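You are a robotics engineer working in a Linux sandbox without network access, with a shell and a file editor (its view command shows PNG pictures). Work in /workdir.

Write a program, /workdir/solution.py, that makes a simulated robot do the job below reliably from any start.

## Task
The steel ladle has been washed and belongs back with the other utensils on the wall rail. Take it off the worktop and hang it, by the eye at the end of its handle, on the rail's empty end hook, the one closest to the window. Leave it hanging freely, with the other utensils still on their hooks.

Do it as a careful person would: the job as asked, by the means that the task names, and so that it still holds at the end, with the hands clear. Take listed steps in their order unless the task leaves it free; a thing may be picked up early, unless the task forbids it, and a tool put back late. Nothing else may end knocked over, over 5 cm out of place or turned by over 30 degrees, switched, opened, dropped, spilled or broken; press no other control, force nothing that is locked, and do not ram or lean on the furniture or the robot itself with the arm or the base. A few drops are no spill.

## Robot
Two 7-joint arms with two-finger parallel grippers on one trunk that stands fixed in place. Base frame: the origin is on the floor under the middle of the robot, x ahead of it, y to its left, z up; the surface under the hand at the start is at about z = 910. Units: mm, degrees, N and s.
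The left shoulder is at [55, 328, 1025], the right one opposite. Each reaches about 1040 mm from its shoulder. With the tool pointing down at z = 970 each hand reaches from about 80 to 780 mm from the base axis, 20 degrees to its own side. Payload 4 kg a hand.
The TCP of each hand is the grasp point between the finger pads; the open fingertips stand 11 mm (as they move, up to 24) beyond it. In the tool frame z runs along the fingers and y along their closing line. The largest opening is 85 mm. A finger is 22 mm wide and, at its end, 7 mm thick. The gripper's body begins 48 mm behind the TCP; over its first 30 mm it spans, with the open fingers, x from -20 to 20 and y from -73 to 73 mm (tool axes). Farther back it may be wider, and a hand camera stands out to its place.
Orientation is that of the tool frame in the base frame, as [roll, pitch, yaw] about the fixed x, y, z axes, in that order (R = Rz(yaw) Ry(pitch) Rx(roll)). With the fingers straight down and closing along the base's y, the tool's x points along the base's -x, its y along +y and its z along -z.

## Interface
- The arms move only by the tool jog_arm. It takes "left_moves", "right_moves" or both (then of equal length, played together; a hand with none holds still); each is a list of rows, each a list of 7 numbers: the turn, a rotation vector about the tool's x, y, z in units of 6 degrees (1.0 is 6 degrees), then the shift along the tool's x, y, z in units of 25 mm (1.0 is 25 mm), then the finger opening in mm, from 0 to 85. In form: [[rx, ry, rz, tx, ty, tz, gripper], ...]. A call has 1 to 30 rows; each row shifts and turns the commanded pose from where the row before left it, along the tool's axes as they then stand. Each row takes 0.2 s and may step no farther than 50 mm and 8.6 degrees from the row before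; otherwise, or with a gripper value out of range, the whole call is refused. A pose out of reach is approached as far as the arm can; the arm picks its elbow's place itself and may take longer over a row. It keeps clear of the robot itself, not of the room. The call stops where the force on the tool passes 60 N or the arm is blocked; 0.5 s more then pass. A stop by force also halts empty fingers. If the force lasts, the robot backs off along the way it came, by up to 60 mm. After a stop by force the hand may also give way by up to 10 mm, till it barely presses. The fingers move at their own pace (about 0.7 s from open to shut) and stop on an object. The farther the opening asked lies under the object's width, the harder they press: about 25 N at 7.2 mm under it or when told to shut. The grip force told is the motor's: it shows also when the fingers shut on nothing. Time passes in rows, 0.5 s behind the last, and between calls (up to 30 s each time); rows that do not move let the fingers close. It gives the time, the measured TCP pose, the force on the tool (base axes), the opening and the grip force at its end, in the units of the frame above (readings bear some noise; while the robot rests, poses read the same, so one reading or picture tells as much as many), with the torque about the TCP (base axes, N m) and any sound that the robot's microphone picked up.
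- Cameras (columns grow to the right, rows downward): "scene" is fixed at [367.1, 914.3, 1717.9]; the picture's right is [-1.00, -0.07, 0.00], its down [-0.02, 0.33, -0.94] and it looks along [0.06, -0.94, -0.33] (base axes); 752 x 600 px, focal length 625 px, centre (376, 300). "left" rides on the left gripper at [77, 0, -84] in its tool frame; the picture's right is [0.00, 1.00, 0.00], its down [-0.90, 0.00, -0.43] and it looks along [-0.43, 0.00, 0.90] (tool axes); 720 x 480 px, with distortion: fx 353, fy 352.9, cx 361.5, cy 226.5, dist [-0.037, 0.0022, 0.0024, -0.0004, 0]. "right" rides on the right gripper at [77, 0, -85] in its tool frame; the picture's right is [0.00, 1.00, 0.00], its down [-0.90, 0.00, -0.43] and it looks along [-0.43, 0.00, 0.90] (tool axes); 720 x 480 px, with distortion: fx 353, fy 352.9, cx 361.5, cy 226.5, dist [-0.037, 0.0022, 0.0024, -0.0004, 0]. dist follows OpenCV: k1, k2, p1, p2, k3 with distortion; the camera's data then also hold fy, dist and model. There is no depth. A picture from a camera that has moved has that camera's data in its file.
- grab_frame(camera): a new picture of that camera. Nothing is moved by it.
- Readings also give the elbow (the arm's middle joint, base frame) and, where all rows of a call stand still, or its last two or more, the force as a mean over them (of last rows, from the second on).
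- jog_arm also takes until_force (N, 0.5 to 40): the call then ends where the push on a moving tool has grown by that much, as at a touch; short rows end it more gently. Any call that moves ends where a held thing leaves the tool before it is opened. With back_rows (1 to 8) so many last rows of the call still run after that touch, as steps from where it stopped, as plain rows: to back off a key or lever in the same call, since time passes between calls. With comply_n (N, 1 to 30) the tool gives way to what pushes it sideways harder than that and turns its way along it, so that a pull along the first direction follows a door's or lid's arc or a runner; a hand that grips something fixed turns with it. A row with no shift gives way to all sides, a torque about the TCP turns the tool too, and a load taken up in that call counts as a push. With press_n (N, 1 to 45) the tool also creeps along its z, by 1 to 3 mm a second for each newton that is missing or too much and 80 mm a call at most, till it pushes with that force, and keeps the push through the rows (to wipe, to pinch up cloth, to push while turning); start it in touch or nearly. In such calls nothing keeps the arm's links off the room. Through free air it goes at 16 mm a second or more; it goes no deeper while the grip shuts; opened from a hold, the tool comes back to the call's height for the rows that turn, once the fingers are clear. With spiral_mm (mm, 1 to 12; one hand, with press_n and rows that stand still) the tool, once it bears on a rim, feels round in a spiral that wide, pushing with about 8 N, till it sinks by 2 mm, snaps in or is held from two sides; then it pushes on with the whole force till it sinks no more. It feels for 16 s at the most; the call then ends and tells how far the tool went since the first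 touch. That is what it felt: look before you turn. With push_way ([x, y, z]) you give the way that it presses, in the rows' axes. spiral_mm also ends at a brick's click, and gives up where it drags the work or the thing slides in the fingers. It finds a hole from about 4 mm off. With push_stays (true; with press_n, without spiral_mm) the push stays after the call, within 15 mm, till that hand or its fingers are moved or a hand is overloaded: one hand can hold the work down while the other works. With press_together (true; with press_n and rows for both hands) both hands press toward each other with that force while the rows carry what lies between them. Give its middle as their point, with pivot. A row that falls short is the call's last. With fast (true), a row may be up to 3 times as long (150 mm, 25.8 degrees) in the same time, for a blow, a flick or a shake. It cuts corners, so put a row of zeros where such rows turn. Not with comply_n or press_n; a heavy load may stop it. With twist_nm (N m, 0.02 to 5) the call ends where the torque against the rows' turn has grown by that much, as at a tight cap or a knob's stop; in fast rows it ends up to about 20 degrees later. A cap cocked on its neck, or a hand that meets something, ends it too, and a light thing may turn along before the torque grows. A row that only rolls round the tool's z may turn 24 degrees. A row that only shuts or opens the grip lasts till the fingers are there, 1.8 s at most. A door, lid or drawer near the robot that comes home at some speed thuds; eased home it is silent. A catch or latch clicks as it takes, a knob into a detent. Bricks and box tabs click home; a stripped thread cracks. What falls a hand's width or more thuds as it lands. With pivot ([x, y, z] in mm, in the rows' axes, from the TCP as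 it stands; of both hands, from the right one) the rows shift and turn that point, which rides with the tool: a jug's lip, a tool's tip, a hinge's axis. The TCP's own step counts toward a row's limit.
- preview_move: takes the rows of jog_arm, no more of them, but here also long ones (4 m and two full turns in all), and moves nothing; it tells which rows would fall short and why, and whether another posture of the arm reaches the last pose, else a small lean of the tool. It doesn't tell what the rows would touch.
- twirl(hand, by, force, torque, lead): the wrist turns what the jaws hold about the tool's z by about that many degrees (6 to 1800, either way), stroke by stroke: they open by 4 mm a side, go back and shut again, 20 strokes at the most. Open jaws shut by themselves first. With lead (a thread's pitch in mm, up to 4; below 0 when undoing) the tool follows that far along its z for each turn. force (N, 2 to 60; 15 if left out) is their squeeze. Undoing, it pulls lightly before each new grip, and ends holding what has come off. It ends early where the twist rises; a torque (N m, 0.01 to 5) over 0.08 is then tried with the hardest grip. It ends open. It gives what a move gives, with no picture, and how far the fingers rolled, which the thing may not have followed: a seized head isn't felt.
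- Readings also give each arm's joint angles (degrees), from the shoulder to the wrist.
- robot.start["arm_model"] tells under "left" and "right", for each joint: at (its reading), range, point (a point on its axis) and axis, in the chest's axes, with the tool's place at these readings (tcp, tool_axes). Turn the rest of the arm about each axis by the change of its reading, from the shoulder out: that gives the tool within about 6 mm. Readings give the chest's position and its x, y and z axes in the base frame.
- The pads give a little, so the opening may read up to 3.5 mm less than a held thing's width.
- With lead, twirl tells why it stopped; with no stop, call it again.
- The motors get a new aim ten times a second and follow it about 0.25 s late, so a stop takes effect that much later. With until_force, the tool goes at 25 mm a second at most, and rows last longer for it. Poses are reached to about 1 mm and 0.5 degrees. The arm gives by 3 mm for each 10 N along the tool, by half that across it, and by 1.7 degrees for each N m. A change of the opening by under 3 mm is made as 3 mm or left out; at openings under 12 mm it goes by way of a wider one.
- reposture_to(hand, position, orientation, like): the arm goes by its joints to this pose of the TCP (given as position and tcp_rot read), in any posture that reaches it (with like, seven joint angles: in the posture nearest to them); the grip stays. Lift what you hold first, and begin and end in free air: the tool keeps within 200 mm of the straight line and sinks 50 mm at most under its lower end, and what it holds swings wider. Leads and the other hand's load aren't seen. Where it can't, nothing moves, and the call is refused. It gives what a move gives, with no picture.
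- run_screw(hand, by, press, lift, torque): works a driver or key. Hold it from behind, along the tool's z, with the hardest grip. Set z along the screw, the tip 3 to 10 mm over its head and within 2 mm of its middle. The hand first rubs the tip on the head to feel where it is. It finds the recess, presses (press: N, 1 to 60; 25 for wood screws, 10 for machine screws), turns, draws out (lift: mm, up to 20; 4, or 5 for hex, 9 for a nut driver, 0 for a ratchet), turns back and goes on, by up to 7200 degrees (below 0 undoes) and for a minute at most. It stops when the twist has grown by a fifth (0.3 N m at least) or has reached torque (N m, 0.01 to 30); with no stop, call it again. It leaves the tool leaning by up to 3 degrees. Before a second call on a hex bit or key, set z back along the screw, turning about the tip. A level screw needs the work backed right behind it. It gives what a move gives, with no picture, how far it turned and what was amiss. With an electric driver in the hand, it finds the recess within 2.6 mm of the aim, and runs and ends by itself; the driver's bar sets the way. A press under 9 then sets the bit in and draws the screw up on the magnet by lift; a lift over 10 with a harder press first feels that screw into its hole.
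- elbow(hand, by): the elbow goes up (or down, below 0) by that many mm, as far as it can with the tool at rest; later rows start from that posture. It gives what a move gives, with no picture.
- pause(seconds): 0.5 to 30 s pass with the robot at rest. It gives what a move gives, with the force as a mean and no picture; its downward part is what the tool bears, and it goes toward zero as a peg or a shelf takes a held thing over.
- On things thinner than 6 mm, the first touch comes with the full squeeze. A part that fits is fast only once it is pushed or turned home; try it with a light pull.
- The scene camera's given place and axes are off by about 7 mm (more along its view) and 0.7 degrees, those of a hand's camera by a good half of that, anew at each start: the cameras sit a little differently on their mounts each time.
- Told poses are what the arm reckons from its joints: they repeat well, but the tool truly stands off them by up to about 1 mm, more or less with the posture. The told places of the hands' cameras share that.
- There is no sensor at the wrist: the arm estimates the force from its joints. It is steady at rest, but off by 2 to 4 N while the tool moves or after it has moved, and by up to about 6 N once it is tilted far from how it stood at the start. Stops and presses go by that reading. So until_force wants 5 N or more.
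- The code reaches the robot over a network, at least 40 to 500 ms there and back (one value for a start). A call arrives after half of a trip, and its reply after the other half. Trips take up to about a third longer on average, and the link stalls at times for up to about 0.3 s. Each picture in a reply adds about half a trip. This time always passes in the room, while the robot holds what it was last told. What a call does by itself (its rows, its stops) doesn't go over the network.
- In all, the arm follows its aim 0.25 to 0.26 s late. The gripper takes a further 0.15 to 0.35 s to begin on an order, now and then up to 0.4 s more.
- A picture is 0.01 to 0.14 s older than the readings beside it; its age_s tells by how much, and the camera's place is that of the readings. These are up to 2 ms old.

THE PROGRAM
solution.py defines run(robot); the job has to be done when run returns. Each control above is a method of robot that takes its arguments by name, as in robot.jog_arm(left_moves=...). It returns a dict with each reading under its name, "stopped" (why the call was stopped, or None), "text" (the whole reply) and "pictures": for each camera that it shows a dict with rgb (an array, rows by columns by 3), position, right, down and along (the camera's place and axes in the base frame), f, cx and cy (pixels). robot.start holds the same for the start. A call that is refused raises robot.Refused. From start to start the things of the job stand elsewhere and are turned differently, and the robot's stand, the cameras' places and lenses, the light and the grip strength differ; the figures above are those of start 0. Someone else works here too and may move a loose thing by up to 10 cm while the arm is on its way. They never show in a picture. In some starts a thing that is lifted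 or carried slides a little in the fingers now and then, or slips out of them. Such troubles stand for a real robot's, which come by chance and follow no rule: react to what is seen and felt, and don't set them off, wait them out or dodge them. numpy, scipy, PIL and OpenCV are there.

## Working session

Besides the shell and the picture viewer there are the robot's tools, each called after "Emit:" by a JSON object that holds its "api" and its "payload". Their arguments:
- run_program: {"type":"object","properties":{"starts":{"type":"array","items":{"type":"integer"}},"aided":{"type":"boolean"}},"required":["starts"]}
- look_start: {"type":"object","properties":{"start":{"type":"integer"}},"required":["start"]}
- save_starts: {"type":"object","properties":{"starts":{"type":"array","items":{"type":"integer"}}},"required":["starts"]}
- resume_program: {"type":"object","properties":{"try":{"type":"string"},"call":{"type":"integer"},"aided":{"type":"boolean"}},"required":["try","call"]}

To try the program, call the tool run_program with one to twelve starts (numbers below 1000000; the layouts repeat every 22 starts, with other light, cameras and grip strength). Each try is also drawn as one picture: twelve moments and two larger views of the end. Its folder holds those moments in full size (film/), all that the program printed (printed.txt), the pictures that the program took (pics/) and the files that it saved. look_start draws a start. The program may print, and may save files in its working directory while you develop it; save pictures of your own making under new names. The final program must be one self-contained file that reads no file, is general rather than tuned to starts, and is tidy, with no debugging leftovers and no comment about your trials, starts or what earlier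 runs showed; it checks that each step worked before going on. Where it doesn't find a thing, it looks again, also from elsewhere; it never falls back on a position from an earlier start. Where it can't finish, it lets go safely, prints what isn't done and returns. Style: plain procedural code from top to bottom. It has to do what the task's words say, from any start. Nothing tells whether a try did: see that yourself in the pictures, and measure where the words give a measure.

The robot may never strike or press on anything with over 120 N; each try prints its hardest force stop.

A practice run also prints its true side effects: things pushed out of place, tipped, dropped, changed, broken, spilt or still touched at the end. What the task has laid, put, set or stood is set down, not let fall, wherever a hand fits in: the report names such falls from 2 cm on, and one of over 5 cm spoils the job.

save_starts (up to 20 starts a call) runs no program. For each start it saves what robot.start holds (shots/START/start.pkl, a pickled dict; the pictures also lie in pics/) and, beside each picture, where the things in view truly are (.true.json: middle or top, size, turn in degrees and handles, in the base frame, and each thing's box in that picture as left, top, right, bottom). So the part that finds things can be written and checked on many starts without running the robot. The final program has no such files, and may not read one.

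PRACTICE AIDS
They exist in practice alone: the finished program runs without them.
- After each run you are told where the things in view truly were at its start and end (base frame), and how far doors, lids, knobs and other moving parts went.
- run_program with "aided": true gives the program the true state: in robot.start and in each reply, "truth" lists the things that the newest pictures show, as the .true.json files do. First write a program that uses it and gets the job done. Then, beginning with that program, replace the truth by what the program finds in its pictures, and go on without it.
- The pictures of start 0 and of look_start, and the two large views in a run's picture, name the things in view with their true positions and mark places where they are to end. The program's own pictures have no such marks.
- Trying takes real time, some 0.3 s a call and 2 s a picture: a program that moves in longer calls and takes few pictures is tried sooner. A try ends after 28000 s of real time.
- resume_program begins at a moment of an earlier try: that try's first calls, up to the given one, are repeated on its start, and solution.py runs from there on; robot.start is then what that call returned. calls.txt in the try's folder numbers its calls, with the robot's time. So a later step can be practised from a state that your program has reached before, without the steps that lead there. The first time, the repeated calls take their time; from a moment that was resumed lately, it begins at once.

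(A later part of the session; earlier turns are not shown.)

```bash
cd /workdir && wc main.py && cat main.py
```

```text
  791  5015 37161 main.py
"""Hang the ladle on the wall rail's end hook.

The eye is the curled end of the flat handle, so the handle has to meet the wall edge on. The left
hand pinches the handle's edges from above and stands the ladle up, the right hand takes it over by
its faces and lowers the eye onto the hook. Things are found by fitting their outlines to the edges
in the hand cameras' pictures. Units: mm, degrees, N; base frame unless said otherwise.
"""
import cv2
import numpy as np
from scipy.spatial.transform import Rotation

X, Y, Z = np.eye(3)
OTHER = {"left": "right", "right": "left"}
WORKTOP = 910.0
OPEN = 85.0
FINGERTIP = 24.0                          # beyond the TCP, at narrow openings

# The ladle's frame: x along the handle from the eye to the bowl, y across it, z to the bowl's side.
# The handle from the tip of its curl on: x, y, z, half width, half thickness.
HANDLE = np.array([
    [20.5, 0, -22.6, 4.8, 0.8], [16.9, 0, -21.9, 7.3, 0.9], [11.0, 0, -20.7, 9.0, 1.0],
    [5.2, 0, -19.1, 9.9, 1.0], [1.7, 0, -17.2, 10.0, 1.1], [0.1, 0, -13.4, 10.0, 1.2],
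    [0.8, 0, -9.2, 10.0, 1.3], [3.0, 0, -4.4, 10.0, 1.4], [5.4, 0, -1.3, 10.0, 1.5],
    [8.9, 0, 0.1, 9.9, 1.5], [30, 0, 0, 9.4, 1.5], [70, 0, 0, 8.2, 1.3], [110, 0, 0, 6.8, 1.2],
    [150, 0, 0, 5.6, 1.2], [190, 0, 0.2, 5.2, 1.1], [225, 0, 2.7, 5.4, 1.0], [258, 0, 5.2, 6.3, 1.0]])
RIM_CENTRE = np.array([260.0, 0, 46.6])
RIM_RADIUS = 41.4
BOWL_AXIS = np.array([0.9976, 0, -0.069])
EYE = np.array([1.5, 0, -14.2])           # where the inside of the curl rests on a hook
UPRIGHT = np.column_stack([-Z, -X, Y])    # its axes at the hook, with the bowl toward the window
HANG_LEAN = 12.0                          # of the handle, with the weight right under the eye
PICK_AT = 172.0                           # along the handle
PRESS_AT = 200.0
TAKE_AT = 80.0
TAKE_TILT = 24.0                          # the right hand points upward, to reach the rail

# A hook's frame: the base's axes, at the middle of the wire in the bottom of its U.
HOOK = np.array([
    [-14.7, 0, 18.8], [-14.7, 0, 8.5], [-14.0, 0, 5.2], [-12.2, 0, 2.5], [-9.5, 0, 0.6], [-6.2, 0, 0],
    [6.2, 0, 0], [9.5, 0, 0.6], [12.2, 0, 2.5], [14.0, 0, 5.2], [14.7, 0, 8.5], [14.7, 0, 46]])
WIRE_RADIUS = 1.6
HOOK_SPACING = 100.0
RAIL_END = np.array([22.0, 50.0, 54.5])
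RAIL_RADIUS = 5.4

CAMERA_AT = np.array([77.0, 0, -84.5])    # in the tool's frame
CAMERA_TILT = 25.5
# The part of a hand camera's picture that the open gripper may cover.
GRIPPER_AREA = np.array([[0, 350], [70, 350], [150, 285], [185, 262], [262, 262], [266, 350], [230, 435],
                         [490, 435], [454, 350], [458, 262], [535, 262], [570, 285], [650, 350],
                         [720, 350], [720, 480], [0, 480]], np.int32)


# ---------------------------------------------------------------- geometry

def unit(v):
    return v / (np.linalg.norm(v, axis=-1, keepdims=True) + 1e-12)


def turn(axis, degrees):
    """Rotation matrix, or a stack of them for an array of angles."""
    return Rotation.from_rotvec(np.radians(degrees)[..., None] * axis).as_matrix()


def heading(v):
    return float(np.degrees(np.arctan2(v[1], v[0])))


def wrapped(degrees):
    return (degrees + 180) % 360 - 180


def angles_of(R):
    """Roll, pitch and yaw; also right where the pitch is 90 degrees."""
    yaw = heading(R[:, 0])
    rest = turn(Z, -yaw) @ R
    return [heading([rest[1, 1], -rest[1, 2]]), heading([rest[0, 0], -rest[2, 0]]), yaw]


def pointing(yaw, pitch):
    """Tool axes with the fingers at this heading and slope, and the camera on the upper or far side."""
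    return turn(Z, yaw) @ turn(Y, -pitch) @ np.column_stack([Z, -Y, X])


def along_path(path, lengths):
    """The rows of a polyline at these arc lengths, and its directions there."""
    arc = np.r_[0, np.cumsum(np.linalg.norm(np.diff(path[:, :3], axis=0), axis=1))]
    here, before, after = (np.column_stack([np.interp(lengths + d, arc, column) for column in path.T])
                           for d in (0, -1, 1))
    return here, unit((after - before)[:, :3])


def on_handle(x):
    return np.array([x, 0, 0])


# ---------------------------------------------------------------- arms

def arm_model(start, hand):
    model = start["arm_model"][hand]
    origin, axes = np.array(start["chest position"]), np.array(start["chest axes"]).T
    return {"at": np.array(model["at"]), "range": np.array(model["range"]),
            "point": np.array(model["point"]) @ axes.T + origin, "axis": unit(np.array(model["axis"]) @ axes.T),
            "tcp": axes @ model["tcp"] + origin,
            "axes": Rotation.from_matrix(axes @ np.array(model["tool_axes"]).T).as_matrix()}


def forward(arm, joints):
    """The tool's place and axes, and each joint's point and axis."""
    turns = Rotation.from_rotvec(np.radians(joints - arm["at"])[:, None] * arm["axis"]).as_matrix()
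    R, shift, points, axes = np.eye(3), np.zeros(3), [], []
    for point, axis, step in zip(arm["point"], arm["axis"], turns):
        points.append(R @ point + shift)
        axes.append(R @ axis)
        R = R @ step
        shift = points[-1] - R @ point
    return R @ arm["tcp"] + shift, R @ arm["axes"], np.array(points), np.array(axes)


def solve(arm, joints, place, R, ease):
    """Joint angles for a tool pose, from these on, or None. With ease, elbow up and clear of the limits."""
    low, high = arm["range"].T + [[4], [-4]]
    for i in range(50):
        p, axes, points, hinges = forward(arm, joints)
        error = np.r_[(place - p) / 300, Rotation.from_matrix(R @ axes.T).as_rotvec()]
        J = np.vstack([np.cross(hinges, p - points).T / 300, hinges.T]) * ((low < joints) & (joints < high))
        inverse = J.T @ np.linalg.inv(J @ J.T + 1e-3 * np.eye(6))
        wish = -0.3 * strain(arm, joints) ** 9 - np.radians(joints) * [0, 0, 0.3, 0, 0.05, 0, 0]
        step = inverse @ error + (ease and i < 40) * (wish - inverse @ J @ wish)
        joints = np.clip(joints + np.degrees(step) * min(1, 0.4 / (np.abs(step).max() + 1e-9)), low, high)
    return joints if np.linalg.norm(error) < 2e-3 and points[3, 2] > WORKTOP + 200 else None


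def strain(arm, joints):
    """Each joint's place in its range, from -1 to 1."""
    low, high = arm["range"].T
    return (2 * joints - low - high) / (high - low - 8)


def posture_for(arm, place, R):
    """The most relaxed joint angles for a tool pose; None if it is out of reach."""
    base = heading(place - 310 * R[:, 2] - arm["point"][1]) * np.sign(arm["axis"][0, 2])
    wrists = [(60, 0), (60, -130), (60, 130)] if R[2, 2] < -0.4 else [(-40, 0)]
    found = [solve(arm, np.array([base, 20, 0, 90, 0, bend, roll]), place, R, True) for bend, roll in wrists]
    return min((joints for joints in found if joints is not None), default=None,
               key=lambda joints: np.sum(strain(arm, joints) ** 4) + abs(joints[2]) / 60)


def tool(rig, hand):
    now = rig["now"]
    return (np.array(now[hand + "_position"], float),
            Rotation.from_euler("xyz", now[hand + "_tcp_rot"], degrees=True).as_matrix())


def opening(rig, hand):
    return rig["now"][hand + "_gripper_width"]


def is_at(rig, hand, place, R):
    p, axes = tool(rig, hand)
    return np.linalg.norm(p - place) < 4 and Rotation.from_matrix(axes.T @ R).magnitude() < np.radians(2)


def jog(rig, hand, place, R=None, step=25.0, **limits):
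    """Move the tool in a straight line. True if it arrived without a stop."""
    p, axes = tool(rig, hand)
    R = axes if R is None else R
    swing = Rotation.from_matrix(axes.T @ R).as_rotvec(degrees=True)
    count = int(max(np.linalg.norm(place - p) / step, np.linalg.norm(swing) / 6)) + 1
    rows = []
    for _ in range(count):
        rows.append(np.r_[swing / 6 / count, axes.T @ (place - p) / 25 / count, rig["grip"][hand]].tolist())
        axes = axes @ Rotation.from_rotvec(swing / count, degrees=True).as_matrix()
    for first in range(0, count, 30):
        rig["now"] = rig["robot"].jog_arm(**{hand + "_moves": rows[first:first + 30]}, **limits)
        if rig["now"]["stopped"]:
            return False
    return is_at(rig, hand, place, R)


def shift(rig, hand, by, **options):
    return jog(rig, hand, tool(rig, hand)[0] + by, **options)


def set_grip(rig, hand, width):
    rig["grip"][hand] = float(width)
    rig["now"] = rig["robot"].jog_arm(**{hand + "_moves": [[0, 0, 0, 0, 0, 0, float(width)]] * 3})


def travel(rig, hand, place, R):
    """Take the tool through free air by the arm's joints, in stages that keep it near the straight line."""
    arm = rig["arms"][hand]
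    goal = posture_for(arm, place, R)
    if goal is None:
        return False
    begin, first_place = np.array(rig["now"][hand + "_joint angles"]), tool(rig, hand)[0]
    share = 1 / (int(np.abs((goal - begin) / [60, 60, 60, 60, 60, 50, 90]).max()) + 1)
    done, stride = 0.0, share
    while done < 0.999:
        part = min(done + stride, 1.0)
        joints = begin + (goal - begin) * part
        straight = solve(arm, joints, first_place + (place - first_place) * part, forward(arm, joints)[1], False)
        if straight is not None and np.abs(straight - joints).max() < 35:
            joints = straight
        p, axes = (place, R) if part > 0.999 else forward(arm, joints)[:2]
        try:
            rig["now"] = rig["robot"].reposture_to(hand=hand, position=p.tolist(), orientation=angles_of(axes),
                                                   like=joints.tolist())
        except rig["robot"].Refused:
            if stride > share / 3:
                stride /= 2
                continue
            jog(rig, hand, p, axes)
        if rig["now"]["stopped"]:
            return False
        done, stride = part, share
    return is_at(rig, hand, place, R) or jog(rig, hand, place, R)


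def park(rig, hand):
    """Get this hand out of the other one's way."""
    place, R = {"left": ([380, 330, 1200], pointing(0, -75)), "right": ([560, -450, 1480], pointing(0, 10))}[hand]
    if not is_at(rig, hand, np.array(place), R):
        travel(rig, hand, np.array(place), R)


# ---------------------------------------------------------------- pictures

def edge_map(rgb):
    """Sharp edges as (cos, sin) of twice their direction, of length 0 to 1. Soft gleams drop out."""
    grey = np.log(rgb.astype(np.float32).mean(axis=2) + 20)
    fine, coarse = ((cv2.Sobel(g, cv2.CV_32F, 1, 0) + 1j * cv2.Sobel(g, cv2.CV_32F, 0, 1)) / 8
                    for g in (cv2.GaussianBlur(grey, (0, 0), blur) for blur in (0.8, 3.0)))
    sharp = np.maximum(np.abs(fine) - np.abs(coarse), 0)
    noise = max(3 * np.median(np.abs(fine)), 0.012)
    edges = sharp / (sharp + noise) * (fine / (np.abs(fine) + 1e-9)) ** 2
    return np.dstack([edges.real, edges.imag]).astype(np.float32)


def as_view(picture, tool_pose):
    view = {key: np.array(picture[key], float) for key in ("position", "right", "down", "along")}
    edges = edge_map(picture["rgb"])
    view.update(rgb=picture["rgb"], tool=tool_pose, dist=np.array(picture.get("dist", np.zeros(5)), float),
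                focal=np.array([picture["f"], picture.get("fy", picture["f"])]),
                centre=np.array([picture["cx"], picture["cy"]]), free=np.ones(edges.shape[:2], np.float32),
                edges={blur: cv2.GaussianBlur(edges, (0, 0), blur) * (1 + blur / 2) if blur else edges
                       for blur in (0, 1, 2, 4)})
    return view


def snap(rig, hand):
    return as_view(rig["robot"].grab_frame(camera=hand)["pictures"][hand], tool(rig, hand))


def corrected(view, mount):
    """The view with its camera where it truly sits, and with the open gripper masked out."""
    roll = turn(view["along"], mount[3])
    return dict(view, position=view["position"] + view["tool"][1] @ mount[:3], right=roll @ view["right"],
                down=roll @ view["down"], free=cv2.fillPoly(view["free"].copy(), [GRIPPER_AREA], 0))


def look(rig, hand):
    return corrected(snap(rig, hand), rig["mount"][hand])


def project(view, points):
    d = points - view["position"]
    depth = np.maximum(d @ view["along"], 1)
    x, y = d @ view["right"] / depth, d @ view["down"] / depth
    k1, k2, p1, p2, k3 = view["dist"]
    r = np.minimum(x * x + y * y, 3)
    scale = 1 + r * (k1 + r * (k2 + r * k3))
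    return np.stack([x * scale + 2 * p1 * x * y + p2 * (r + 2 * x * x),
                     y * scale + p1 * (r + 2 * y * y) + 2 * p2 * x * y], -1) * view["focal"] + view["centre"]


def on_level(view, pixels, height):
    """Where the rays through these pixels meet a level plane."""
    flat = cv2.undistortPoints(((pixels - view["centre"]) / view["focal"])[:, None], np.eye(3), view["dist"])[:, 0]
    rays = flat[:, :1] * view["right"] + flat[:, 1:] * view["down"] + view["along"]
    return view["position"] + rays * (height - view["position"][2]) / np.minimum(rays[:, 2:], -1e-3)


def edge_support(view, points, directions, blur):
    """For (candidates, points, 3) of an outline: how well an edge runs along each, and if it is in view."""
    pixels = project(view, points)
    run = project(view, points + directions) - pixels
    pixels = np.clip(pixels, -10, 2000).astype(np.float32)
    edge = cv2.remap(view["edges"][blur], pixels, None, cv2.INTER_LINEAR)
    seen = cv2.remap(view["free"], pixels, None, cv2.INTER_NEAREST)
    a, b = run[..., 0], run[..., 1]
    return seen * (edge[..., 0] * (b * b - a * a) - edge[..., 1] * 2 * a * b) / (a * a + b * b + 1e-6), seen


def rod_outline(camera, centres, directions, wide, thick):
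    """Both outlines of a rod whose section has the half axes wide and thick."""
    outward = np.cross(directions, centres - camera)
    a, b = ((outward * axis).sum(-1, keepdims=True) for axis in (wide, thick))
    side = (a * wide + b * thick) / np.sqrt(a * a + b * b + 1e-9)
    return (np.concatenate([centres + side, centres - side], -2),
            np.concatenate([np.broadcast_to(directions, side.shape)] * 2, -2))


def grid(*axes):
    return np.stack(np.meshgrid(*axes, indexing="ij"), -1).reshape(-1, len(axes)).astype(float)


def best_fit(score, candidates, spread, tries=3, blur=2):
    """Maximise score(rows of parameters, blur): pick the best distinct candidates and climb from each."""
    values = np.concatenate([score(candidates[i:i + 2000], blur) for i in range(0, len(candidates), 2000)])
    random = np.random.default_rng(0)
    results = []
    for _ in range(min(tries, len(candidates))):
        x = candidates[np.argmax(values)]
        values[np.all(np.abs(candidates - x) <= 2 * np.array(spread), axis=1)] = -np.inf
        root = np.diag(np.array(spread, float))
        for level in (blur, 2, 2, 1, 1, 1, 1, 0, 0, 0, 0, 0):
            cloud = x + random.standard_normal((200, len(x))) @ root.T
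            top = cloud[np.argsort(-score(cloud, level))[:20]]
            x = top.mean(axis=0)
            root = np.linalg.cholesky(0.75 * np.cov(top.T) + 0.25 * root @ root.T + 1e-9 * np.eye(len(x)))
        results.append((x, float(score(x[None], 0)[0])))
< truncated lines 325-471 >
...)), 1)
    bowl = roundness * (2 * rim + np.maximum(bottom, rim / 2)) / 3 + (1 - roundness) * np.minimum(rim, bottom)
    beyond = origins[:, None] + grid(np.arange(-60, -10, 10), [-9, 9], [0]) @ axes.transpose(0, 2, 1)
    onward = edge_support(view, beyond, axes[:, None, :, 0], blur)[0].mean(axis=1)
    score = (handle + bowl) / 4 + np.minimum(handle, bowl) / 2 - 0.4 * np.maximum(onward, 0)
    inside = (rows[:, 0] > 160) & (rows[:, 0] < 680) & (np.abs(rows[:, 1] + 20) < 400)
    return inside * score - 0.002 * rows[:, 4] ** 2 - 0.015 * (1 - np.cos(np.radians(rows[:, 3])))


def search_ladle(view, expected=None):
    """Try every long straight edge on the worktop as the handle. The best lying pose and its score."""
    candidates = [] if expected is None else [expected + grid([-5, 0, 5], [-5, 0, 5], [-2, 0, 2], [-15, 0, 15], [0])]
    grey = cv2.createCLAHE(3.0, (6, 4)).apply(cv2.cvtColor(view["rgb"], cv2.COLOR_RGB2GRAY))
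    lines = cv2.createLineSegmentDetector().detect(grey)[0]
    if lines is None:
        return None, 0.0
    pixels = lines.reshape(-1, 2, 2).astype(float)
    ends = on_level(view, pixels.reshape(-1, 2), WORKTOP + 15)[:, :2].reshape(-1, 2, 2)
    middles, spans = ends.mean(axis=1), ends[:, 1] - ends[:, 0]
    column, row = pixels.mean(axis=1).astype(int).clip(0, np.array(grey.shape[::-1]) - 1).T
    length = np.linalg.norm(spans, axis=1) * view["free"][row, column] * (np.linalg.norm(middles, axis=1) < 850)
    for k in np.argsort(-length)[:25]:
        run = unit(spans[k])
        rows = grid(np.arange(-130, 131, 7), [-7, 0, 7], [heading(run), heading(-run)], np.arange(-150, 181, 30), [0])
        rows[:, :2] = middles[k] + rows[:, :1] * run + rows[:, 1:2] * [-run[1], run[0]]
        candidates.append(rows)
    lie, quality = best_fit(lambda rows, blur: lying_score(view, rows, blur), np.vstack(candidates),
                            [5, 5, 2, 15, 0.7], tries=12, blur=4)
    lie[3] = wrapped(lie[3])
    return lie, quality


def same_place(lie, other):
    return np.linalg.norm(lie[:2] - other[:2]) < 20 and abs(wrapped(lie[2] - other[2])) < 10


def survey(rig, spot, aside=0.0):
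    """Look down at this spot of the worktop with the left hand, and search for the ladle."""
    park(rig, "right")
    target = np.array([spot[0], spot[1], WORKTOP])
    yaw = heading(target - rig["arms"]["left"]["point"][1])
    for pitch in (-72, -60, -48):
        R = pointing(yaw, pitch)
        camera = target - R @ turn(Y, 10 - CAMERA_TILT) @ Z * 380 + R[:, 1] * aside
        if travel(rig, "left", camera - R @ CAMERA_AT, R):
            return search_ladle(look(rig, "left"))
    return None, 0.0


def lying_spot(lie, along):
    origins, axes = lying_pose(lie[None])
    return origins[0] + axes[0] @ on_handle(along)


def look_down_on(rig, lie, least):
    """Take a hand right over the ladle, the camera toward its eye, till it is seen where it was expected."""
    for _ in range(4):
        place, R = np.r_[lie[:2], WORKTOP + 125], pointing(lie[2] + 180, -90)
        needed = [place, lying_spot(lie, PRESS_AT) + Z * 100, lying_spot(lie, PRESS_AT) + Z * 20]
        hand = "left" if all(posture_for(rig["arms"]["left"], p, R) is not None for p in needed) else "right"
        park(rig, OTHER[hand])
        if not travel(rig, hand, place, R):
            break
        expected = lie
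        lie, quality = search_ladle(look(rig, hand), expected)
        if quality < 0.22:
            break
        if same_place(lie, expected):
            return (hand, lie) if quality > least else (None, None)
    return None, None


def find_ladle(rig):
    """Search the worktop, following plain clues first. The hand that is then over the ladle, and its pose."""
    hand, lie = (None, None) if rig["last seen"] is None else look_down_on(rig, rig["last seen"], 0.3)
    for least in (0.3, 0.22):
        for spot in ([370, -60], [370, -240], [350, 160], [540, -150], [540, 150], [260, -100]):
            if hand:
                return hand, lie
            clue, quality = survey(rig, spot)
            if 0.24 < quality < 0.4:
                clue, quality = survey(rig, clue, 45)
            if quality > least:
                hand, lie = look_down_on(rig, clue, least)
    return hand, lie


def fit_held(views, origin, axes, at, give, lengths):
    """Fit a ladle near a known pose. It may shift and turn, in its own axes, about a spot of the handle.

    give holds how far it may be expected to stray in each of these six ways."""
    def pose(rows):
        turned = axes @ Rotation.from_rotvec(rows[:, 3:], degrees=True).as_matrix()
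        return origin + (on_handle(at) + rows[:, :3]) @ axes.T - turned @ on_handle(at), turned

    def score(rows, blur):
        return part_score(views, *pose(rows), blur, handle_outline(lengths)) - 0.01 * ((rows / give) ** 2).sum(axis=1)

    candidates = np.random.default_rng(0).standard_normal((8000, 6)) * give
    row, quality = best_fit(score, candidates, np.minimum(give, 2.0), tries=5)
    origins, turned = pose(row[None])
    return origins[0], turned[0], quality


# ---------------------------------------------------------------- handling the ladle

def hold(rig, hand, origin, axes):
    """Note where the ladle sits in this hand."""
    p, R = tool(rig, hand)
    rig["held"][hand] = (R.T @ (origin - p), R.T @ axes)


def held_pose(rig, hand):
    (p, R), (origin, axes) = tool(rig, hand), rig["held"][hand]
    return p + R @ origin, R @ axes


def descend_on(rig, hand, lie, along, width):
    """Bring the fingertips, at this opening, just over a spot of the lying handle. True if they got there."""
    spot = lying_spot(lie, along)
    if not travel(rig, hand, spot + Z * 100, pointing(lie[2] + 180, -90)):
        return False
    set_grip(rig, hand, width)
    return jog(rig, hand, spot + Z * (FINGERTIP + 12), step=5, until_force=8)


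def release(rig, hand, width):
    """Open the fingers to this width, draw them back, and open them fully."""
    set_grip(rig, hand, width)
    rig["held"][hand] = None
    shift(rig, hand, -45 * tool(rig, hand)[1][:, 2], step=8)
    rig["grip"][hand] = OPEN
    shift(rig, hand, Z * 60, step=12)


def roll_face_up(rig, hand, lie):
    """Press down the handle of a ladle that lies on its side. The bowl rolls along like a wheel."""
    rolled = lie - [0, 0, 0, np.clip(lie[3], -95, 95), 0]
    before, after = np.radians([lie[3], rolled[3]])
    rolled[:2] += (turn(Z, lie[2]) @ Y)[:2] * RIM_RADIUS * (before - np.sin(before) - after + np.sin(after))
    if descend_on(rig, hand, lie, PRESS_AT, 0):
        shift(rig, hand, -Z * 11, step=1.5, until_force=6)
        jog(rig, hand, lying_spot(rolled, PRESS_AT) + Z * (FINGERTIP - 3), step=1.5, until_force=6)
    release(rig, hand, 0)
    rig["last seen"] = rolled


def pick_up(rig, hand, lie):
    """Take a ladle that lies face up by the edges of its handle. True if it came up that way."""
    rig["last seen"] = lie
    if descend_on(rig, hand, lie, PICK_AT, 28):
        # The fingertips feel for the worktop. A touch higher up means that they have landed on something.
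        jog(rig, hand, np.r_[tool(rig, hand)[0][:2], WORKTOP + FINGERTIP - 8], step=1.2, until_force=6)
        if tool(rig, hand)[0][2] < WORKTOP + FINGERTIP + 3.5:
            shift(rig, hand, Z * 0.8)
            set_grip(rig, hand, 0)
            if 8 < opening(rig, hand) < 17:
                hold(rig, hand, *(stack[0] for stack in lying_pose(lie[None])))
                return shift(rig, hand, Z * 110, step=15) and opening(rig, hand) > 8
    release(rig, hand, 28)
    return False


def lay_down(rig, hand):
    """Put the ladle on the middle of the worktop, if the hand still has it, and let go."""
    origin, axes = rig["held"][hand]
    lie = np.array([410, 0, {"left": 110, "right": -110}[hand], 0, 0], float)
    R = pointing(lie[2] + 180, heading(-axes[[0, 2], 0]) - 85)
    place = np.r_[lie[:2], WORKTOP + 150] - R @ (origin + axes @ on_handle(150))
    park(rig, OTHER[hand])
    arrived = any(opening(rig, hand) > 1.5 and travel(rig, hand, place, R) for _ in range(3))
    if opening(rig, hand) > 1.5:
        if not arrived:
            return
        if jog(rig, hand, place - Z * 90, step=5, until_force=8):
            jog(rig, hand, place - Z * 160, step=2, until_force=6)
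        shift(rig, hand, Z * 1.5)
        rig["last seen"] = lie
    release(rig, hand, opening(rig, hand) + 16)


def see_in_right(rig, give, other_views=()):
    """Measure where the ladle sits in the right hand. False if its eye isn't to be seen there."""
    views = [look(rig, "right"), *other_views]
    origin, axes, quality = fit_held(views, *held_pose(rig, "right"), TAKE_AT, give, np.arange(1, 80, 2.0))
    seen = quality > 0.25 and 1.5 < opening(rig, "right") < 7
    if seen:
        hold(rig, "right", origin, axes)
    return seen


def hand_over(rig):
    """Stand the ladle up in the left hand and pass it to the right one. True if that has it."""
    for place, pitch in (([430, 50, 1130], -90), ([510, 45, 1200], -50), ([570, 35, 1220], 0)):
        if not travel(rig, "left", np.array(place), pointing(-42, pitch)) or opening(rig, "left") < 8:
            return False
    origin, axes = held_pose(rig, "left")
    views = []
    for yaw in (68, 48):
        R = pointing(yaw, TAKE_TILT)
        if travel(rig, "right", origin + axes @ on_handle(TAKE_AT) - 115 * R[:, 2], R):
            views.append(look(rig, "right"))
    if not views:
        return False
    lengths = np.r_[np.arange(2, 40, 3.0), np.arange(42, 170, 6)]
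    origin, axes, quality = fit_held(views, origin, axes, PICK_AT, np.array([10, 1, 3, 5, 12, 1.0]), lengths)
    if quality < 0.25:
        return False
    hold(rig, "left", origin, axes)
    R = axes @ UPRIGHT.T @ pointing(0, TAKE_TILT)
    place = origin + axes @ on_handle(TAKE_AT) - 5 * R[:, 2]
    rig["grip"]["right"] = 45.0
    taken = jog(rig, "right", place - 50 * R[:, 2], R) and jog(rig, "right", place, step=5, until_force=8)
    if taken:
        set_grip(rig, "right", 0)
        hold(rig, "right", origin, axes)
        taken = see_in_right(rig, np.array([6, 2, 1.5, 2, 2, 3.0]))
    if not taken:
        rig["held"]["right"] = None
        set_grip(rig, "right", OPEN)
        shift(rig, "right", -100 * R[:, 2])
        return False
    set_grip(rig, "left", 50)
    rig["held"]["left"] = None
    away = -tool(rig, "left")[1][:, 2]
    shift(rig, "left", away * 50)
    rig["grip"]["left"] = OPEN
    shift(rig, "left", away * 30 + Z * 140)
    face_view = look(rig, "left")
    taken = see_in_right(rig, np.array([8, 4, 1.5, 2, 2, 4.0]), [face_view])
    park(rig, "left")
    return taken


def eye_at(rig, place):
    """The right tool's pose that has the ladle's eye at this place, leaning as it hangs and a bit forward."""
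    origin, axes = rig["held"]["right"]
    R = turn(Y, 4) @ turn(X, -HANG_LEAN) @ UPRIGHT @ axes.T
    return place - R @ (origin + axes @ EYE), R


def eye_place(rig):
    origin, axes = held_pose(rig, "right")
    return origin + axes @ EYE


def hang(rig, hook):
    """Lower the eye over the hook's tip into its U and let go. True if it was left resting there."""
    rest = hook + Z * (WIRE_RADIUS + 0.5)
    entry = rest + Z * 28
    on_the_way = np.array([620, -260, 1380]), pointing(15, TAKE_TILT)
    if not (travel(rig, "right", *on_the_way) and travel(rig, "right", *eye_at(rig, entry - X * 70))):
        return False
    # The U is hardly longer than the eye is wide. So the eye goes on till the hook's shank stops it
    # or swivels it between the pads, and comes down along the shank.
    for beyond in (13, 19, 25):
        if not see_in_right(rig, np.array([8, 0.7, 0.7, 0.7, 0.7, 1.0])):
            break
        origin, axes = rig["held"]["right"]
        if -origin @ axes[:, 0] < 56:
            break  # The fingers have slid too near the eye to pass under the hook.
        jog(rig, "right", *eye_at(rig, entry - X * 45))
        if jog(rig, "right", *eye_at(rig, entry - X * 10), step=3, until_force=6):
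            jog(rig, "right", *eye_at(rig, entry + X * beyond), step=1.5, until_force=6)
            print("   push", np.round(eye_place(rig) - rest, 1), rig["now"]["stopped"] is not None)
            look(rig, "right")
            shift(rig, "right", -X * 1.5)
            below = tool(rig, "right")[0] + np.r_[-1.5, (rest - eye_place(rig))[1:] - [0, 10]]
            resting = not any([jog(rig, "right", below, step=1.2, until_force=5) for _ in range(2)])
            print("   eye", np.round(eye_place(rig) - rest, 1))
            look(rig, "right")
            if resting and -7 < (eye_place(rig) - rest)[2] < 9:
                set_grip(rig, "right", 50)
                rig["held"]["right"] = None
                shift(rig, "right", -X * 70, step=10)
                return True
            shift(rig, "right", Z * (entry - eye_place(rig))[2], step=5)
        jog(rig, "right", *eye_at(rig, entry - X * 70), step=10)
    travel(rig, "right", *on_the_way)
    return False


def is_hanging(rig, hook):
    """Look from near and from afar whether the ladle hangs with its eye in the hook's U."""
    set_grip(rig, "right", OPEN)
    views = []
    for offset in ([-110, 0, -110], [-210, 70, -150]):
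        if travel(rig, "right", hook + offset, pointing(0, TAKE_TILT)):
            views.append(look(rig, "right"))
    if not views:
        return False
    rest, axes = hook + Z * WIRE_RADIUS, turn(X, -HANG_LEAN) @ UPRIGHT
    lengths = np.r_[np.arange(2, 40, 3.0), np.arange(42, 280, 8)]
    origin, axes, quality = fit_held(views, rest - axes @ EYE, axes, 0, np.array([3, 3, 3, 6, 3, 3.0]), lengths)
    return quality > 0.22 and np.linalg.norm(origin + axes @ EYE - rest) < 10


def run(robot):
    hands = ("left", "right")
    rig = {"robot": robot, "now": robot.start, "grip": dict.fromkeys(hands, OPEN), "held": dict.fromkeys(hands),
           "arms": {hand: arm_model(robot.start, hand) for hand in hands}, "mount": {}, "last seen": None}
    first = {hand: as_view(robot.start["pictures"][hand], tool(rig, hand)) for hand in hands}
    rig["mount"]["left"] = mount_error([first["left"]])
    hook = find_hook(rig, first["right"])
    if hook is None:
        print("Not done: the end hook wasn't found, so the ladle was left where it lay.")
        return
    for _ in range(14):
        hand, lie = find_ladle(rig)
        if not hand:
            break
        if abs(lie[3]) > 17:
            roll_face_up(rig, hand, lie)
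        elif pick_up(rig, hand, lie) and hand == "left" and hand_over(rig) and hang(rig, hook) and is_hanging(rig, hook):
            print("Done: the ladle hangs on the end hook.")
            return
        # A step failed, or the right hand has fetched the ladle from beyond the left one's reach.
        for hand in hands:
            if rig["held"][hand]:
                lay_down(rig, hand)
        if any(rig["held"].values()):
            break
    print("Not done: the ladle doesn't hang on the end hook.")
```

```bash
cd /workdir && cat dev/mkres.py && cat dev/wrap.py && cat dev/force.py && cat dev/tr.sh dev/ts.sh && ls runs
```

```text
import sys,pickle,numpy as np,re
run=sys.argv[1]
L=pickle.load(open(f'runs/{run}/log.pkl','rb'));m={h:np.round(v,3).tolist() for h,v in L[-1]['mount'].items()}
hook=eval([l for l in open(f'runs/{run}/trace.txt') if 'refine_hook' in l][0].split('refine_hook ')[1].rsplit(' ',1)[0])[0]
st=pickle.load(open('shots/0/start.pkl','rb'))
base={k:st[k] for k in('arm_model','chest position','chest axes')}
def plain(x):
    if isinstance(x,dict): return {k:plain(v) for k,v in x.items()}
    return np.asarray(x).tolist()
s=open('main.py').read()
a=s.index('    first = {hand: as_view(');b=s.index('    if hook is None:\n        print("Not done')
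s=s[:a]+f'    rig["mount"]={{h:np.array(v) for h,v in {m}.items()}};hook=np.array({hook})\n'+s[b:]
s=s.replace('arm_model(robot.start, hand)',f'arm_model({{**{plain(base)!r},**robot.start}}, hand)')
open('solution.py','w').write(s+open('dev/wrap.py').read())

import pickle as _pk, time as _tm, builtins as _bi
import warnings as _w;_w.simplefilter('ignore')
_F=open('trace.txt','w')
def _pr(*a): _bi.print(*a,file=_F,flush=True)
LOG=[]
class _Spy:
    def __init__(s,r): s.r=r;s.start=r.start;s.Refused=r.Refused;s.truth=None;s.n=0;s.note(r.start)
    def note(s,out):
        for t in out.get('truth',[]):
            if t['name']=='ladle': s.truth={k:t[k] for k in('centre','yaw','tilt')}
    def __getattr__(s,name):
        def call(**kw):
            s.n+=1
            try: out=getattr(s.r,name)(**kw)
            except s.Refused as e:
                _pr('   REFUSED',name,kw.get('hand'),np.round(kw.get('like',[0])),e);raise
            s.note(out)
            if name=='grab_frame':
                h=kw['camera'];p=dict(out['pictures'][h]);p['rgb']=cv2.imencode('.png',p['rgb'])[1]
                LOG.append(dict(hand=h,pic=p,now={k:v for k,v in s.now.items() if k not in('pictures','truth')},truth=s.truth,n=s.n,held=dict(_RIG[0]['held']) if _RIG else None,mount=dict(_RIG[0]['mount']) if _RIG else None))
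                _pr(f'   #{s.n} pic {len(LOG)-1} {h}',s.truth)
            elif name!='preview_move':
                s.now=out;h=kw.get('hand') or ('left' if 'left_moves' in kw else 'right')
                extra=[l for l in out['text'].split('\n') if not l.startswith(('left_','right_','clock','chest','left joints','right joints'))]
                _pr(f"   #{s.n} {out['clock']} {name[:3]} {h[0]}",np.round(out[h+'_position'],1).tolist(),np.round(out[h+'_joint angles']).astype(int).tolist(),'w',out[h+'_gripper_width'],'F',out[h+'_force'],*[e[:130] for e in extra])
            return out
        return call
def _spy(name):
    f=globals()[name]
    def g(*a,**k):
        t=_tm.time();r=f(*a,**k)
        def sh(x):
            if isinstance(x,tuple): return [sh(y) for y in x]
            if isinstance(x,np.ndarray) and x.shape==(3,3): return np.round(Rotation.from_matrix(x).as_euler('xyz',degrees=True),1).tolist()
            if isinstance(x,(np.ndarray,float)): return np.round(x,2).tolist()
            return x
        _pr('  ',name,sh(r),f'{_tm.time()-t:.1f}s');return r
    globals()[name]=g
for _n in('mount_error','search_hook','refine_hook','search_ladle','refine_ladle','fit_held','see_in_right','pinch_and_lift','roll_face_up','pick_up','find_ladle','hand_over','hang','is_hanging','lay_down'):
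    if _n in globals(): _spy(_n)
_RIG=[]
_look=snap
def snap(rig,hand):
    _RIG[:]=[rig];return _look(rig,hand)
_run=run
def print(*a): _pr(*a);_bi.print(*a)
def run(robot):
    try: _run(_Spy(robot))
    finally: _pk.dump(LOG,open('log.pkl','wb'))

_N={'fit':0,'see':0}
_find_hook=find_hook
def find_hook(rig,v):
    h=_find_hook(rig,v);print('empty hook check',is_hanging(rig,h));return h
_fit=fit_held
def fit_held(views,origin,axes,at,give,lengths):
    r=_fit(views,origin,axes,at,give,lengths)
    if at==PICK_AT:
        _N['fit']+=1
        if _N['fit']==1: return r[0],r[1],0.0
    if at==TAKE_AT and give[1]==0.7:
        _N['see']+=1
        if _N['see']==1: return r[0],r[1],0.0
    return r
#!/bin/bash
# compact trace from the first survey on
awk '/refine_hook/{f=1} f' runs/$1/trace.txt | sed -e "s/{'centre': //;s/'yaw': //;s/'tilt': //;s/}//" -e 's/stopped in row \([0-9]*\) ([a-z]* hand): the force on the tool changed.*/TOUCH \1/' -e 's/\.0\b//g;s/, / /g;s/^ *//' | cut -c1-170
#!/bin/bash
dev/tr.sh $1 | grep -v ' rep ' | sed -e 's/\[[-0-9]* [-0-9]* [-0-9]* [-0-9]* [-0-9]* [-0-9]* [-0-9]*\] //' | cut -c1-110
003_start3
004_start16
005_start16
006_start5
007_start5
008_start1
009_start13
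009_start16
009_start6
009_start7
010_start16
010_start5
011_start16
011_start7
012_start0
012_start1
012_start10
012_start12
012_start15
012_start18
012_start19
012_start2
012_start20
012_start4
012_start8
012_start9
013_start22
013_start23
013_start24
013_start25
014_start26
014_start27
014_start28
014_start29
014_start30
014_start31
014_start32
014_start33
014_start34
014_start35
014_start36
014_start37
015_start28
015_start29
015_start33
015_start35
015_start36
015_start37
016_start38
016_start39
016_start40
```

```bash
cd /workdir && sed -n 322,475p main.py
```

```text
        results.append((x, float(score(x[None], 0)[0])))
    return max(results, key=lambda result: result[1])


def mount_error(views):
    """How a hand's camera sits off its told place (shift in tool axes, roll), from the open fingertips."""
    lines = (([10.5, 1, 9.7], [10.5, 5.5, 9.7], 8), ([6, 0, 11], [-6, 0, 11], 10),
             ([-11, 0, 6], [-11, 0, -20], 14), ([11, 7, 6], [11, 7, -2], 6))
    finger = np.vstack([np.linspace(a, b, count) for a, b, count in lines]) + Y * (OPEN / 2 + 0.1)
    runs = np.vstack([np.tile(unit(np.subtract(b, a)), (count, 1)) for a, b, count in lines])
    points, runs = (np.vstack([rows, rows * [1, -1, 1]]) for rows in (finger, runs))

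    def score(errors, blur):
        seen_as = (points - errors[:, None, :3] - CAMERA_AT) @ turn(turn(Y, -CAMERA_TILT) @ Z, errors[:, 3])
        return np.mean([edge_support(view, view["tool"][0] + (seen_as + CAMERA_AT) @ view["tool"][1].T,
                                     runs @ view["tool"][1].T, blur)[0].mean(axis=1) for view in views], axis=0)

    sideways = np.arange(-12, 13, 1.2)
    error, quality = best_fit(score, grid(sideways, sideways, np.arange(-18, 19, 2), [0]), [1.2, 1.2, 2.5, 0.6])
    return error if quality > 0.3 else np.zeros(4)


# ---------------------------------------------------------------- finding the hook

def hook_score(views, rows, blur, with_neighbours):
    """Rows are places of the end hook. The rail has to begin beside it and not run on beyond."""
    wire, wire_runs = along_path(HOOK, np.arange(1, 85, 3.0))
    across = np.tile(Y * WIRE_RADIUS, (len(wire), 1))
    parts = [(wire, wire_runs, across, np.cross(wire_runs, across), 1.0)]
    rail = [(np.arange(5, 150, 15), 0.5)]
    if with_neighbours:
        rail = [(np.arange(5, 300, 20), 1.0), (np.arange(-8, -60, -8), -1.0)]
        for k in (1, 2):
            parts.append((wire[18:] - Y * HOOK_SPACING * k, Z, Y * WIRE_RADIUS, X * WIRE_RADIUS, 0.7))
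    parts += [(RAIL_END - np.outer(lengths, Y), Y, X * RAIL_RADIUS, Z * RAIL_RADIUS, weight)
              for lengths, weight in rail]
    total = count = 0
    for view in views:
        for centres, runs, wide, thick, weight in parts:
            outline = rod_outline(view["position"], centres + rows[:, None], runs, wide, thick)
            total = total + weight * edge_support(view, *outline, blur)[0].sum(axis=1)
            count += max(weight, 0) * 2 * len(centres)
    return total / count


def search_hook(views):
    """The end hook anywhere in the first view, at any distance within the arm's reach."""
    def score(rows, blur):
        return hook_score(views, rows, blur, True)

    camera = views[0]["position"]
    rows = grid(np.arange(220, 600, 30), np.arange(-0.75, 0.45, 0.016), np.arange(-0.25, 0.45, 0.025))
    places = camera + rows[:, :1] * np.column_stack([np.ones(len(rows)), rows[:, 1:]])
    return best_fit(score, places, [10, 5, 5], tries=6, blur=4)


def refine_hook(views, guess):
    def score(rows, blur):
        return hook_score(views, rows, blur, False)

    near = np.arange(-6, 7, 1.5)
    return best_fit(score, guess + grid(np.arange(-15, 16, 3), near, near), [2, 1, 1])


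def find_hook(rig, first_view):
    """Look at the wall beside the window with the right hand. The end hook's place, or None."""
    facing = pointing(0, TAKE_TILT)
    for aside, up in ((0, 0), (90, -60), (-90, 60)):
        views = []
        for place in ([570, -430, 1480], [570, -350, 1520], [570, -510, 1450]):
            if travel(rig, "right", np.add(place, [0, aside, up]), facing):
                views.append(snap(rig, "right"))
        if len(views) < 2:
            continue
        mount = rig["mount"]["right"] = mount_error(views + [first_view])
        rough, quality = search_hook([corrected(view, mount) for view in views])
        if quality < 0.2:
            continue
        views = []
        for offset in ([-75, -70, -55], [-75, 0, -75], [-70, 85, -50]):
            if travel(rig, "right", rough + offset, facing):
                views.append(look(rig, "right"))
        shift(rig, "right", -X * 40)
        if len(views) >= 2:
            hook, quality = refine_hook(views, rough)
            if quality > 0.25:
                return hook
    return None


# ---------------------------------------------------------------- finding the ladle

def part_score(views, origins, axes, blur, outline):
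    """Mean edge support of a part, for a stack of ladle poses. A part mostly out of view scores less.

    outline gives the part's points and directions for the camera's place, all in the ladle's frame."""
    total = count = 0
    back = axes.transpose(0, 2, 1)
    for view in views:
        points, directions = outline((view["position"] - origins)[:, None] @ axes)
        support, seen = edge_support(view, origins[:, None] + points @ back, directions @ back, blur)
        total, count = total + support.mean(axis=1), count + seen.mean(axis=1)
    return total / np.maximum(count, 0.7 * np.sqrt(len(views)))


def handle_outline(lengths):
    """The outline of the handle at these arc lengths."""
    section, runs = along_path(HANDLE, lengths)
    wide, thick = section[:, 3:4] * Y, np.cross(runs, Y) * section[:, 4:5]
    return lambda camera: rod_outline(camera, section[:, :3], runs, wide, thick)


def rim_outline(_):
    angles = np.linspace(0, 2 * np.pi, 32, endpoint=False)[:, None]
    spokes = np.cos(angles) * Y + np.sin(angles) * np.cross(BOWL_AXIS, Y)
    return RIM_CENTRE + RIM_RADIUS * spokes, np.cross(BOWL_AXIS, spokes)


def bottom_outline(camera):
    """The bowl's bottom is a disc of radius 17, rounded off by 21."""
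    fan, centre = np.linspace(-1.4, 1.4, 16)[:, None], RIM_CENTRE + 19 * BOWL_AXIS
    sight = unit(centre - camera)
    side = unit(np.cross(sight, BOWL_AXIS))
    outward = np.cos(fan) * np.cross(side, sight) + np.sin(fan) * side
    radial = unit(outward - (outward @ BOWL_AXIS)[..., None] * BOWL_AXIS)
    return centre + 17 * radial + 21 * outward, np.cross(sight, outward)


def lying_pose(rows):
    """Rows: x, y of the handle's middle, yaw, roll, and how far the eye's end dips below its rest."""
    roll = np.radians(rows[:, 3:4])
    curl = HANDLE[:10]
    lowest = ((curl[:, 2] - RIM_CENTRE[2]) * np.cos(roll) - curl[:, 3] * np.abs(np.sin(roll))).min(axis=1) - 1
    height = 42 + 2.5 * np.cos(roll[:, 0]) ** 3
    pitch = np.degrees(np.arcsin((-lowest - height) / 240)) - rows[:, 4]
    axes = turn(Z, rows[:, 2]) @ turn(Y, pitch) @ turn(X, rows[:, 3])
    middle = axes @ on_handle(150)
    return np.column_stack([rows[:, :2] - middle[:, :2], WORKTOP + height - (axes @ RIM_CENTRE)[:, 2]]), axes


def lying_score(view, rows, blur):
    """Handle and bowl both have to show, the handle has to end at the eye, and the arms have to reach it."""
    origins, axes = lying_pose(rows)
    outlines = handle_outline(np.r_[8, 16, 22, 27, 32, np.arange(42, 290, 10)]), rim_outline, bottom_outline
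    handle, rim, bottom = (part_score([view], origins, axes, blur, outline) for outline in outlines)
    # Seen edge on, the rim is a mere line that counts only together with the bottom.
    sight = unit(origins + axes @ RIM_CENTRE - view["position"])
    roundness = np.minimum(2.5 * np.abs((sight * (axes @ BOWL_AXIS)).sum(axis=1)), 1)
    bowl = roundness * (2 * rim + np.maximum(bottom, rim / 2)) / 3 + (1 - roundness) * np.minimum(rim, bottom)
    beyond = origins[:, None] + grid(np.arange(-60, -10, 10), [-9, 9], [0]) @ axes.transpose(0, 2, 1)
    onward = edge_support(view, beyond, axes[:, None, :, 0], blur)[0].mean(axis=1)
    score = (handle + bowl) / 4 + np.minimum(handle, bowl) / 2 - 0.4 * np.maximum(onward, 0)
    inside = (rows[:, 0] > 160) & (rows[:, 0] < 680) & (np.abs(rows[:, 1] + 20) < 400)
    return inside * score - 0.002 * rows[:, 4] ** 2 - 0.015 * (1 - np.cos(np.radians(rows[:, 3])))
```

```bash
cd /workdir && python3 dev/mkres.py 016_start38 && tail -8 runs/016_start38/calls.txt; sed -n 108,118p runs/016_start38/calls.txt | cut -c1-200
```

```text
123 307.5 s reposture_to
124 307.9 s grab_frame
125 313.2 s reposture_to
126 313.6 s grab_frame
127 317.9 s reposture_to
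128 318.2 s grab_frame
129 323.0 s reposture_to
130 323.3 s grab_frame
108 268.1 s grab_frame
109 273.5 s reposture_to
110 277.3 s reposture_to
111 277.6 s grab_frame
112 283.1 s reposture_to
113 286.9 s reposture_to
114 287.2 s grab_frame
115 291.2 s reposture_to
116 291.6 s grab_frame
117 295.2 s reposture_to
118 295.6 s grab_frame
```

Emit:
{"api": "resume_program", "payload": {"try": "016_start38", "call": 113, "aided": true}}

```text
start 38: the program ran to its end; ended at 788 s after 215 calls; force stops 0; side effects: none; picture: runs/017_start38/film.png
truly, at the start (base frame, mm): ladle middle [405.0, 9.0, 954.0], turned -95.0 degrees; left utensil rail hook top [842.0, -430.0, 1555.0], turned -90.0 degrees; dishwasher tablet middle [580.0, -191.0, 917.0], turned 90.0 degrees; greasy plate middle [650.0, 300.0, 920.0], turned 90.0 degrees; dishwasher tablet middle [580.0, -131.0, 917.0], turned 115.0 degrees; dishwasher tablet middle [580.0, -71.0, 917.0], turned 140.0 degrees
truly, at the end (base frame, mm): ladle middle [425.0, -53.0, 926.0], turned -120.0 degrees; left utensil rail hook top [842.0, -430.0, 1555.0], turned -90.0 degrees; dishwasher tablet middle [580.0, -71.0, 917.0], turned 140.0 degrees; dishwasher tablet middle [580.0, -131.0, 917.0], turned 115.0 degrees; dishwasher tablet middle [580.0, -191.0, 917.0], turned 90.0 degrees; whisk middle [843.0, -537.0, 1412.0], turned 92.0 degrees; top kitchen sink unit drawer middle [466.0, -48.0, 786.0], slid to 0.0 (shut 0.0, open 475.0); slotted spoon middle [842.0, -730.0, 1397.0], turned 173.0 degrees
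truly, parts that move: top kitchen sink unit drawer slides from 0 (shut) to 475 (open) mm: 0 at the start, 0 to 0 on the way, 0 at the end; second kitchen sink unit drawer slides from 0 (shut) to 475 (open) mm: 0 at the start, 0 to 0 on the way, 0 at the end; third kitchen sink unit drawer slides from 0 (shut) to 475 (open) mm: 0 at the start, 0 to 0 on the way, 0 at the end; kitchen window handle turns from 0 (shut) to 90 (open) degrees: 0 at the start, 0 to 0 on the way, 0 at the end
Not done: the ladle doesn't hang on the end hook.
```

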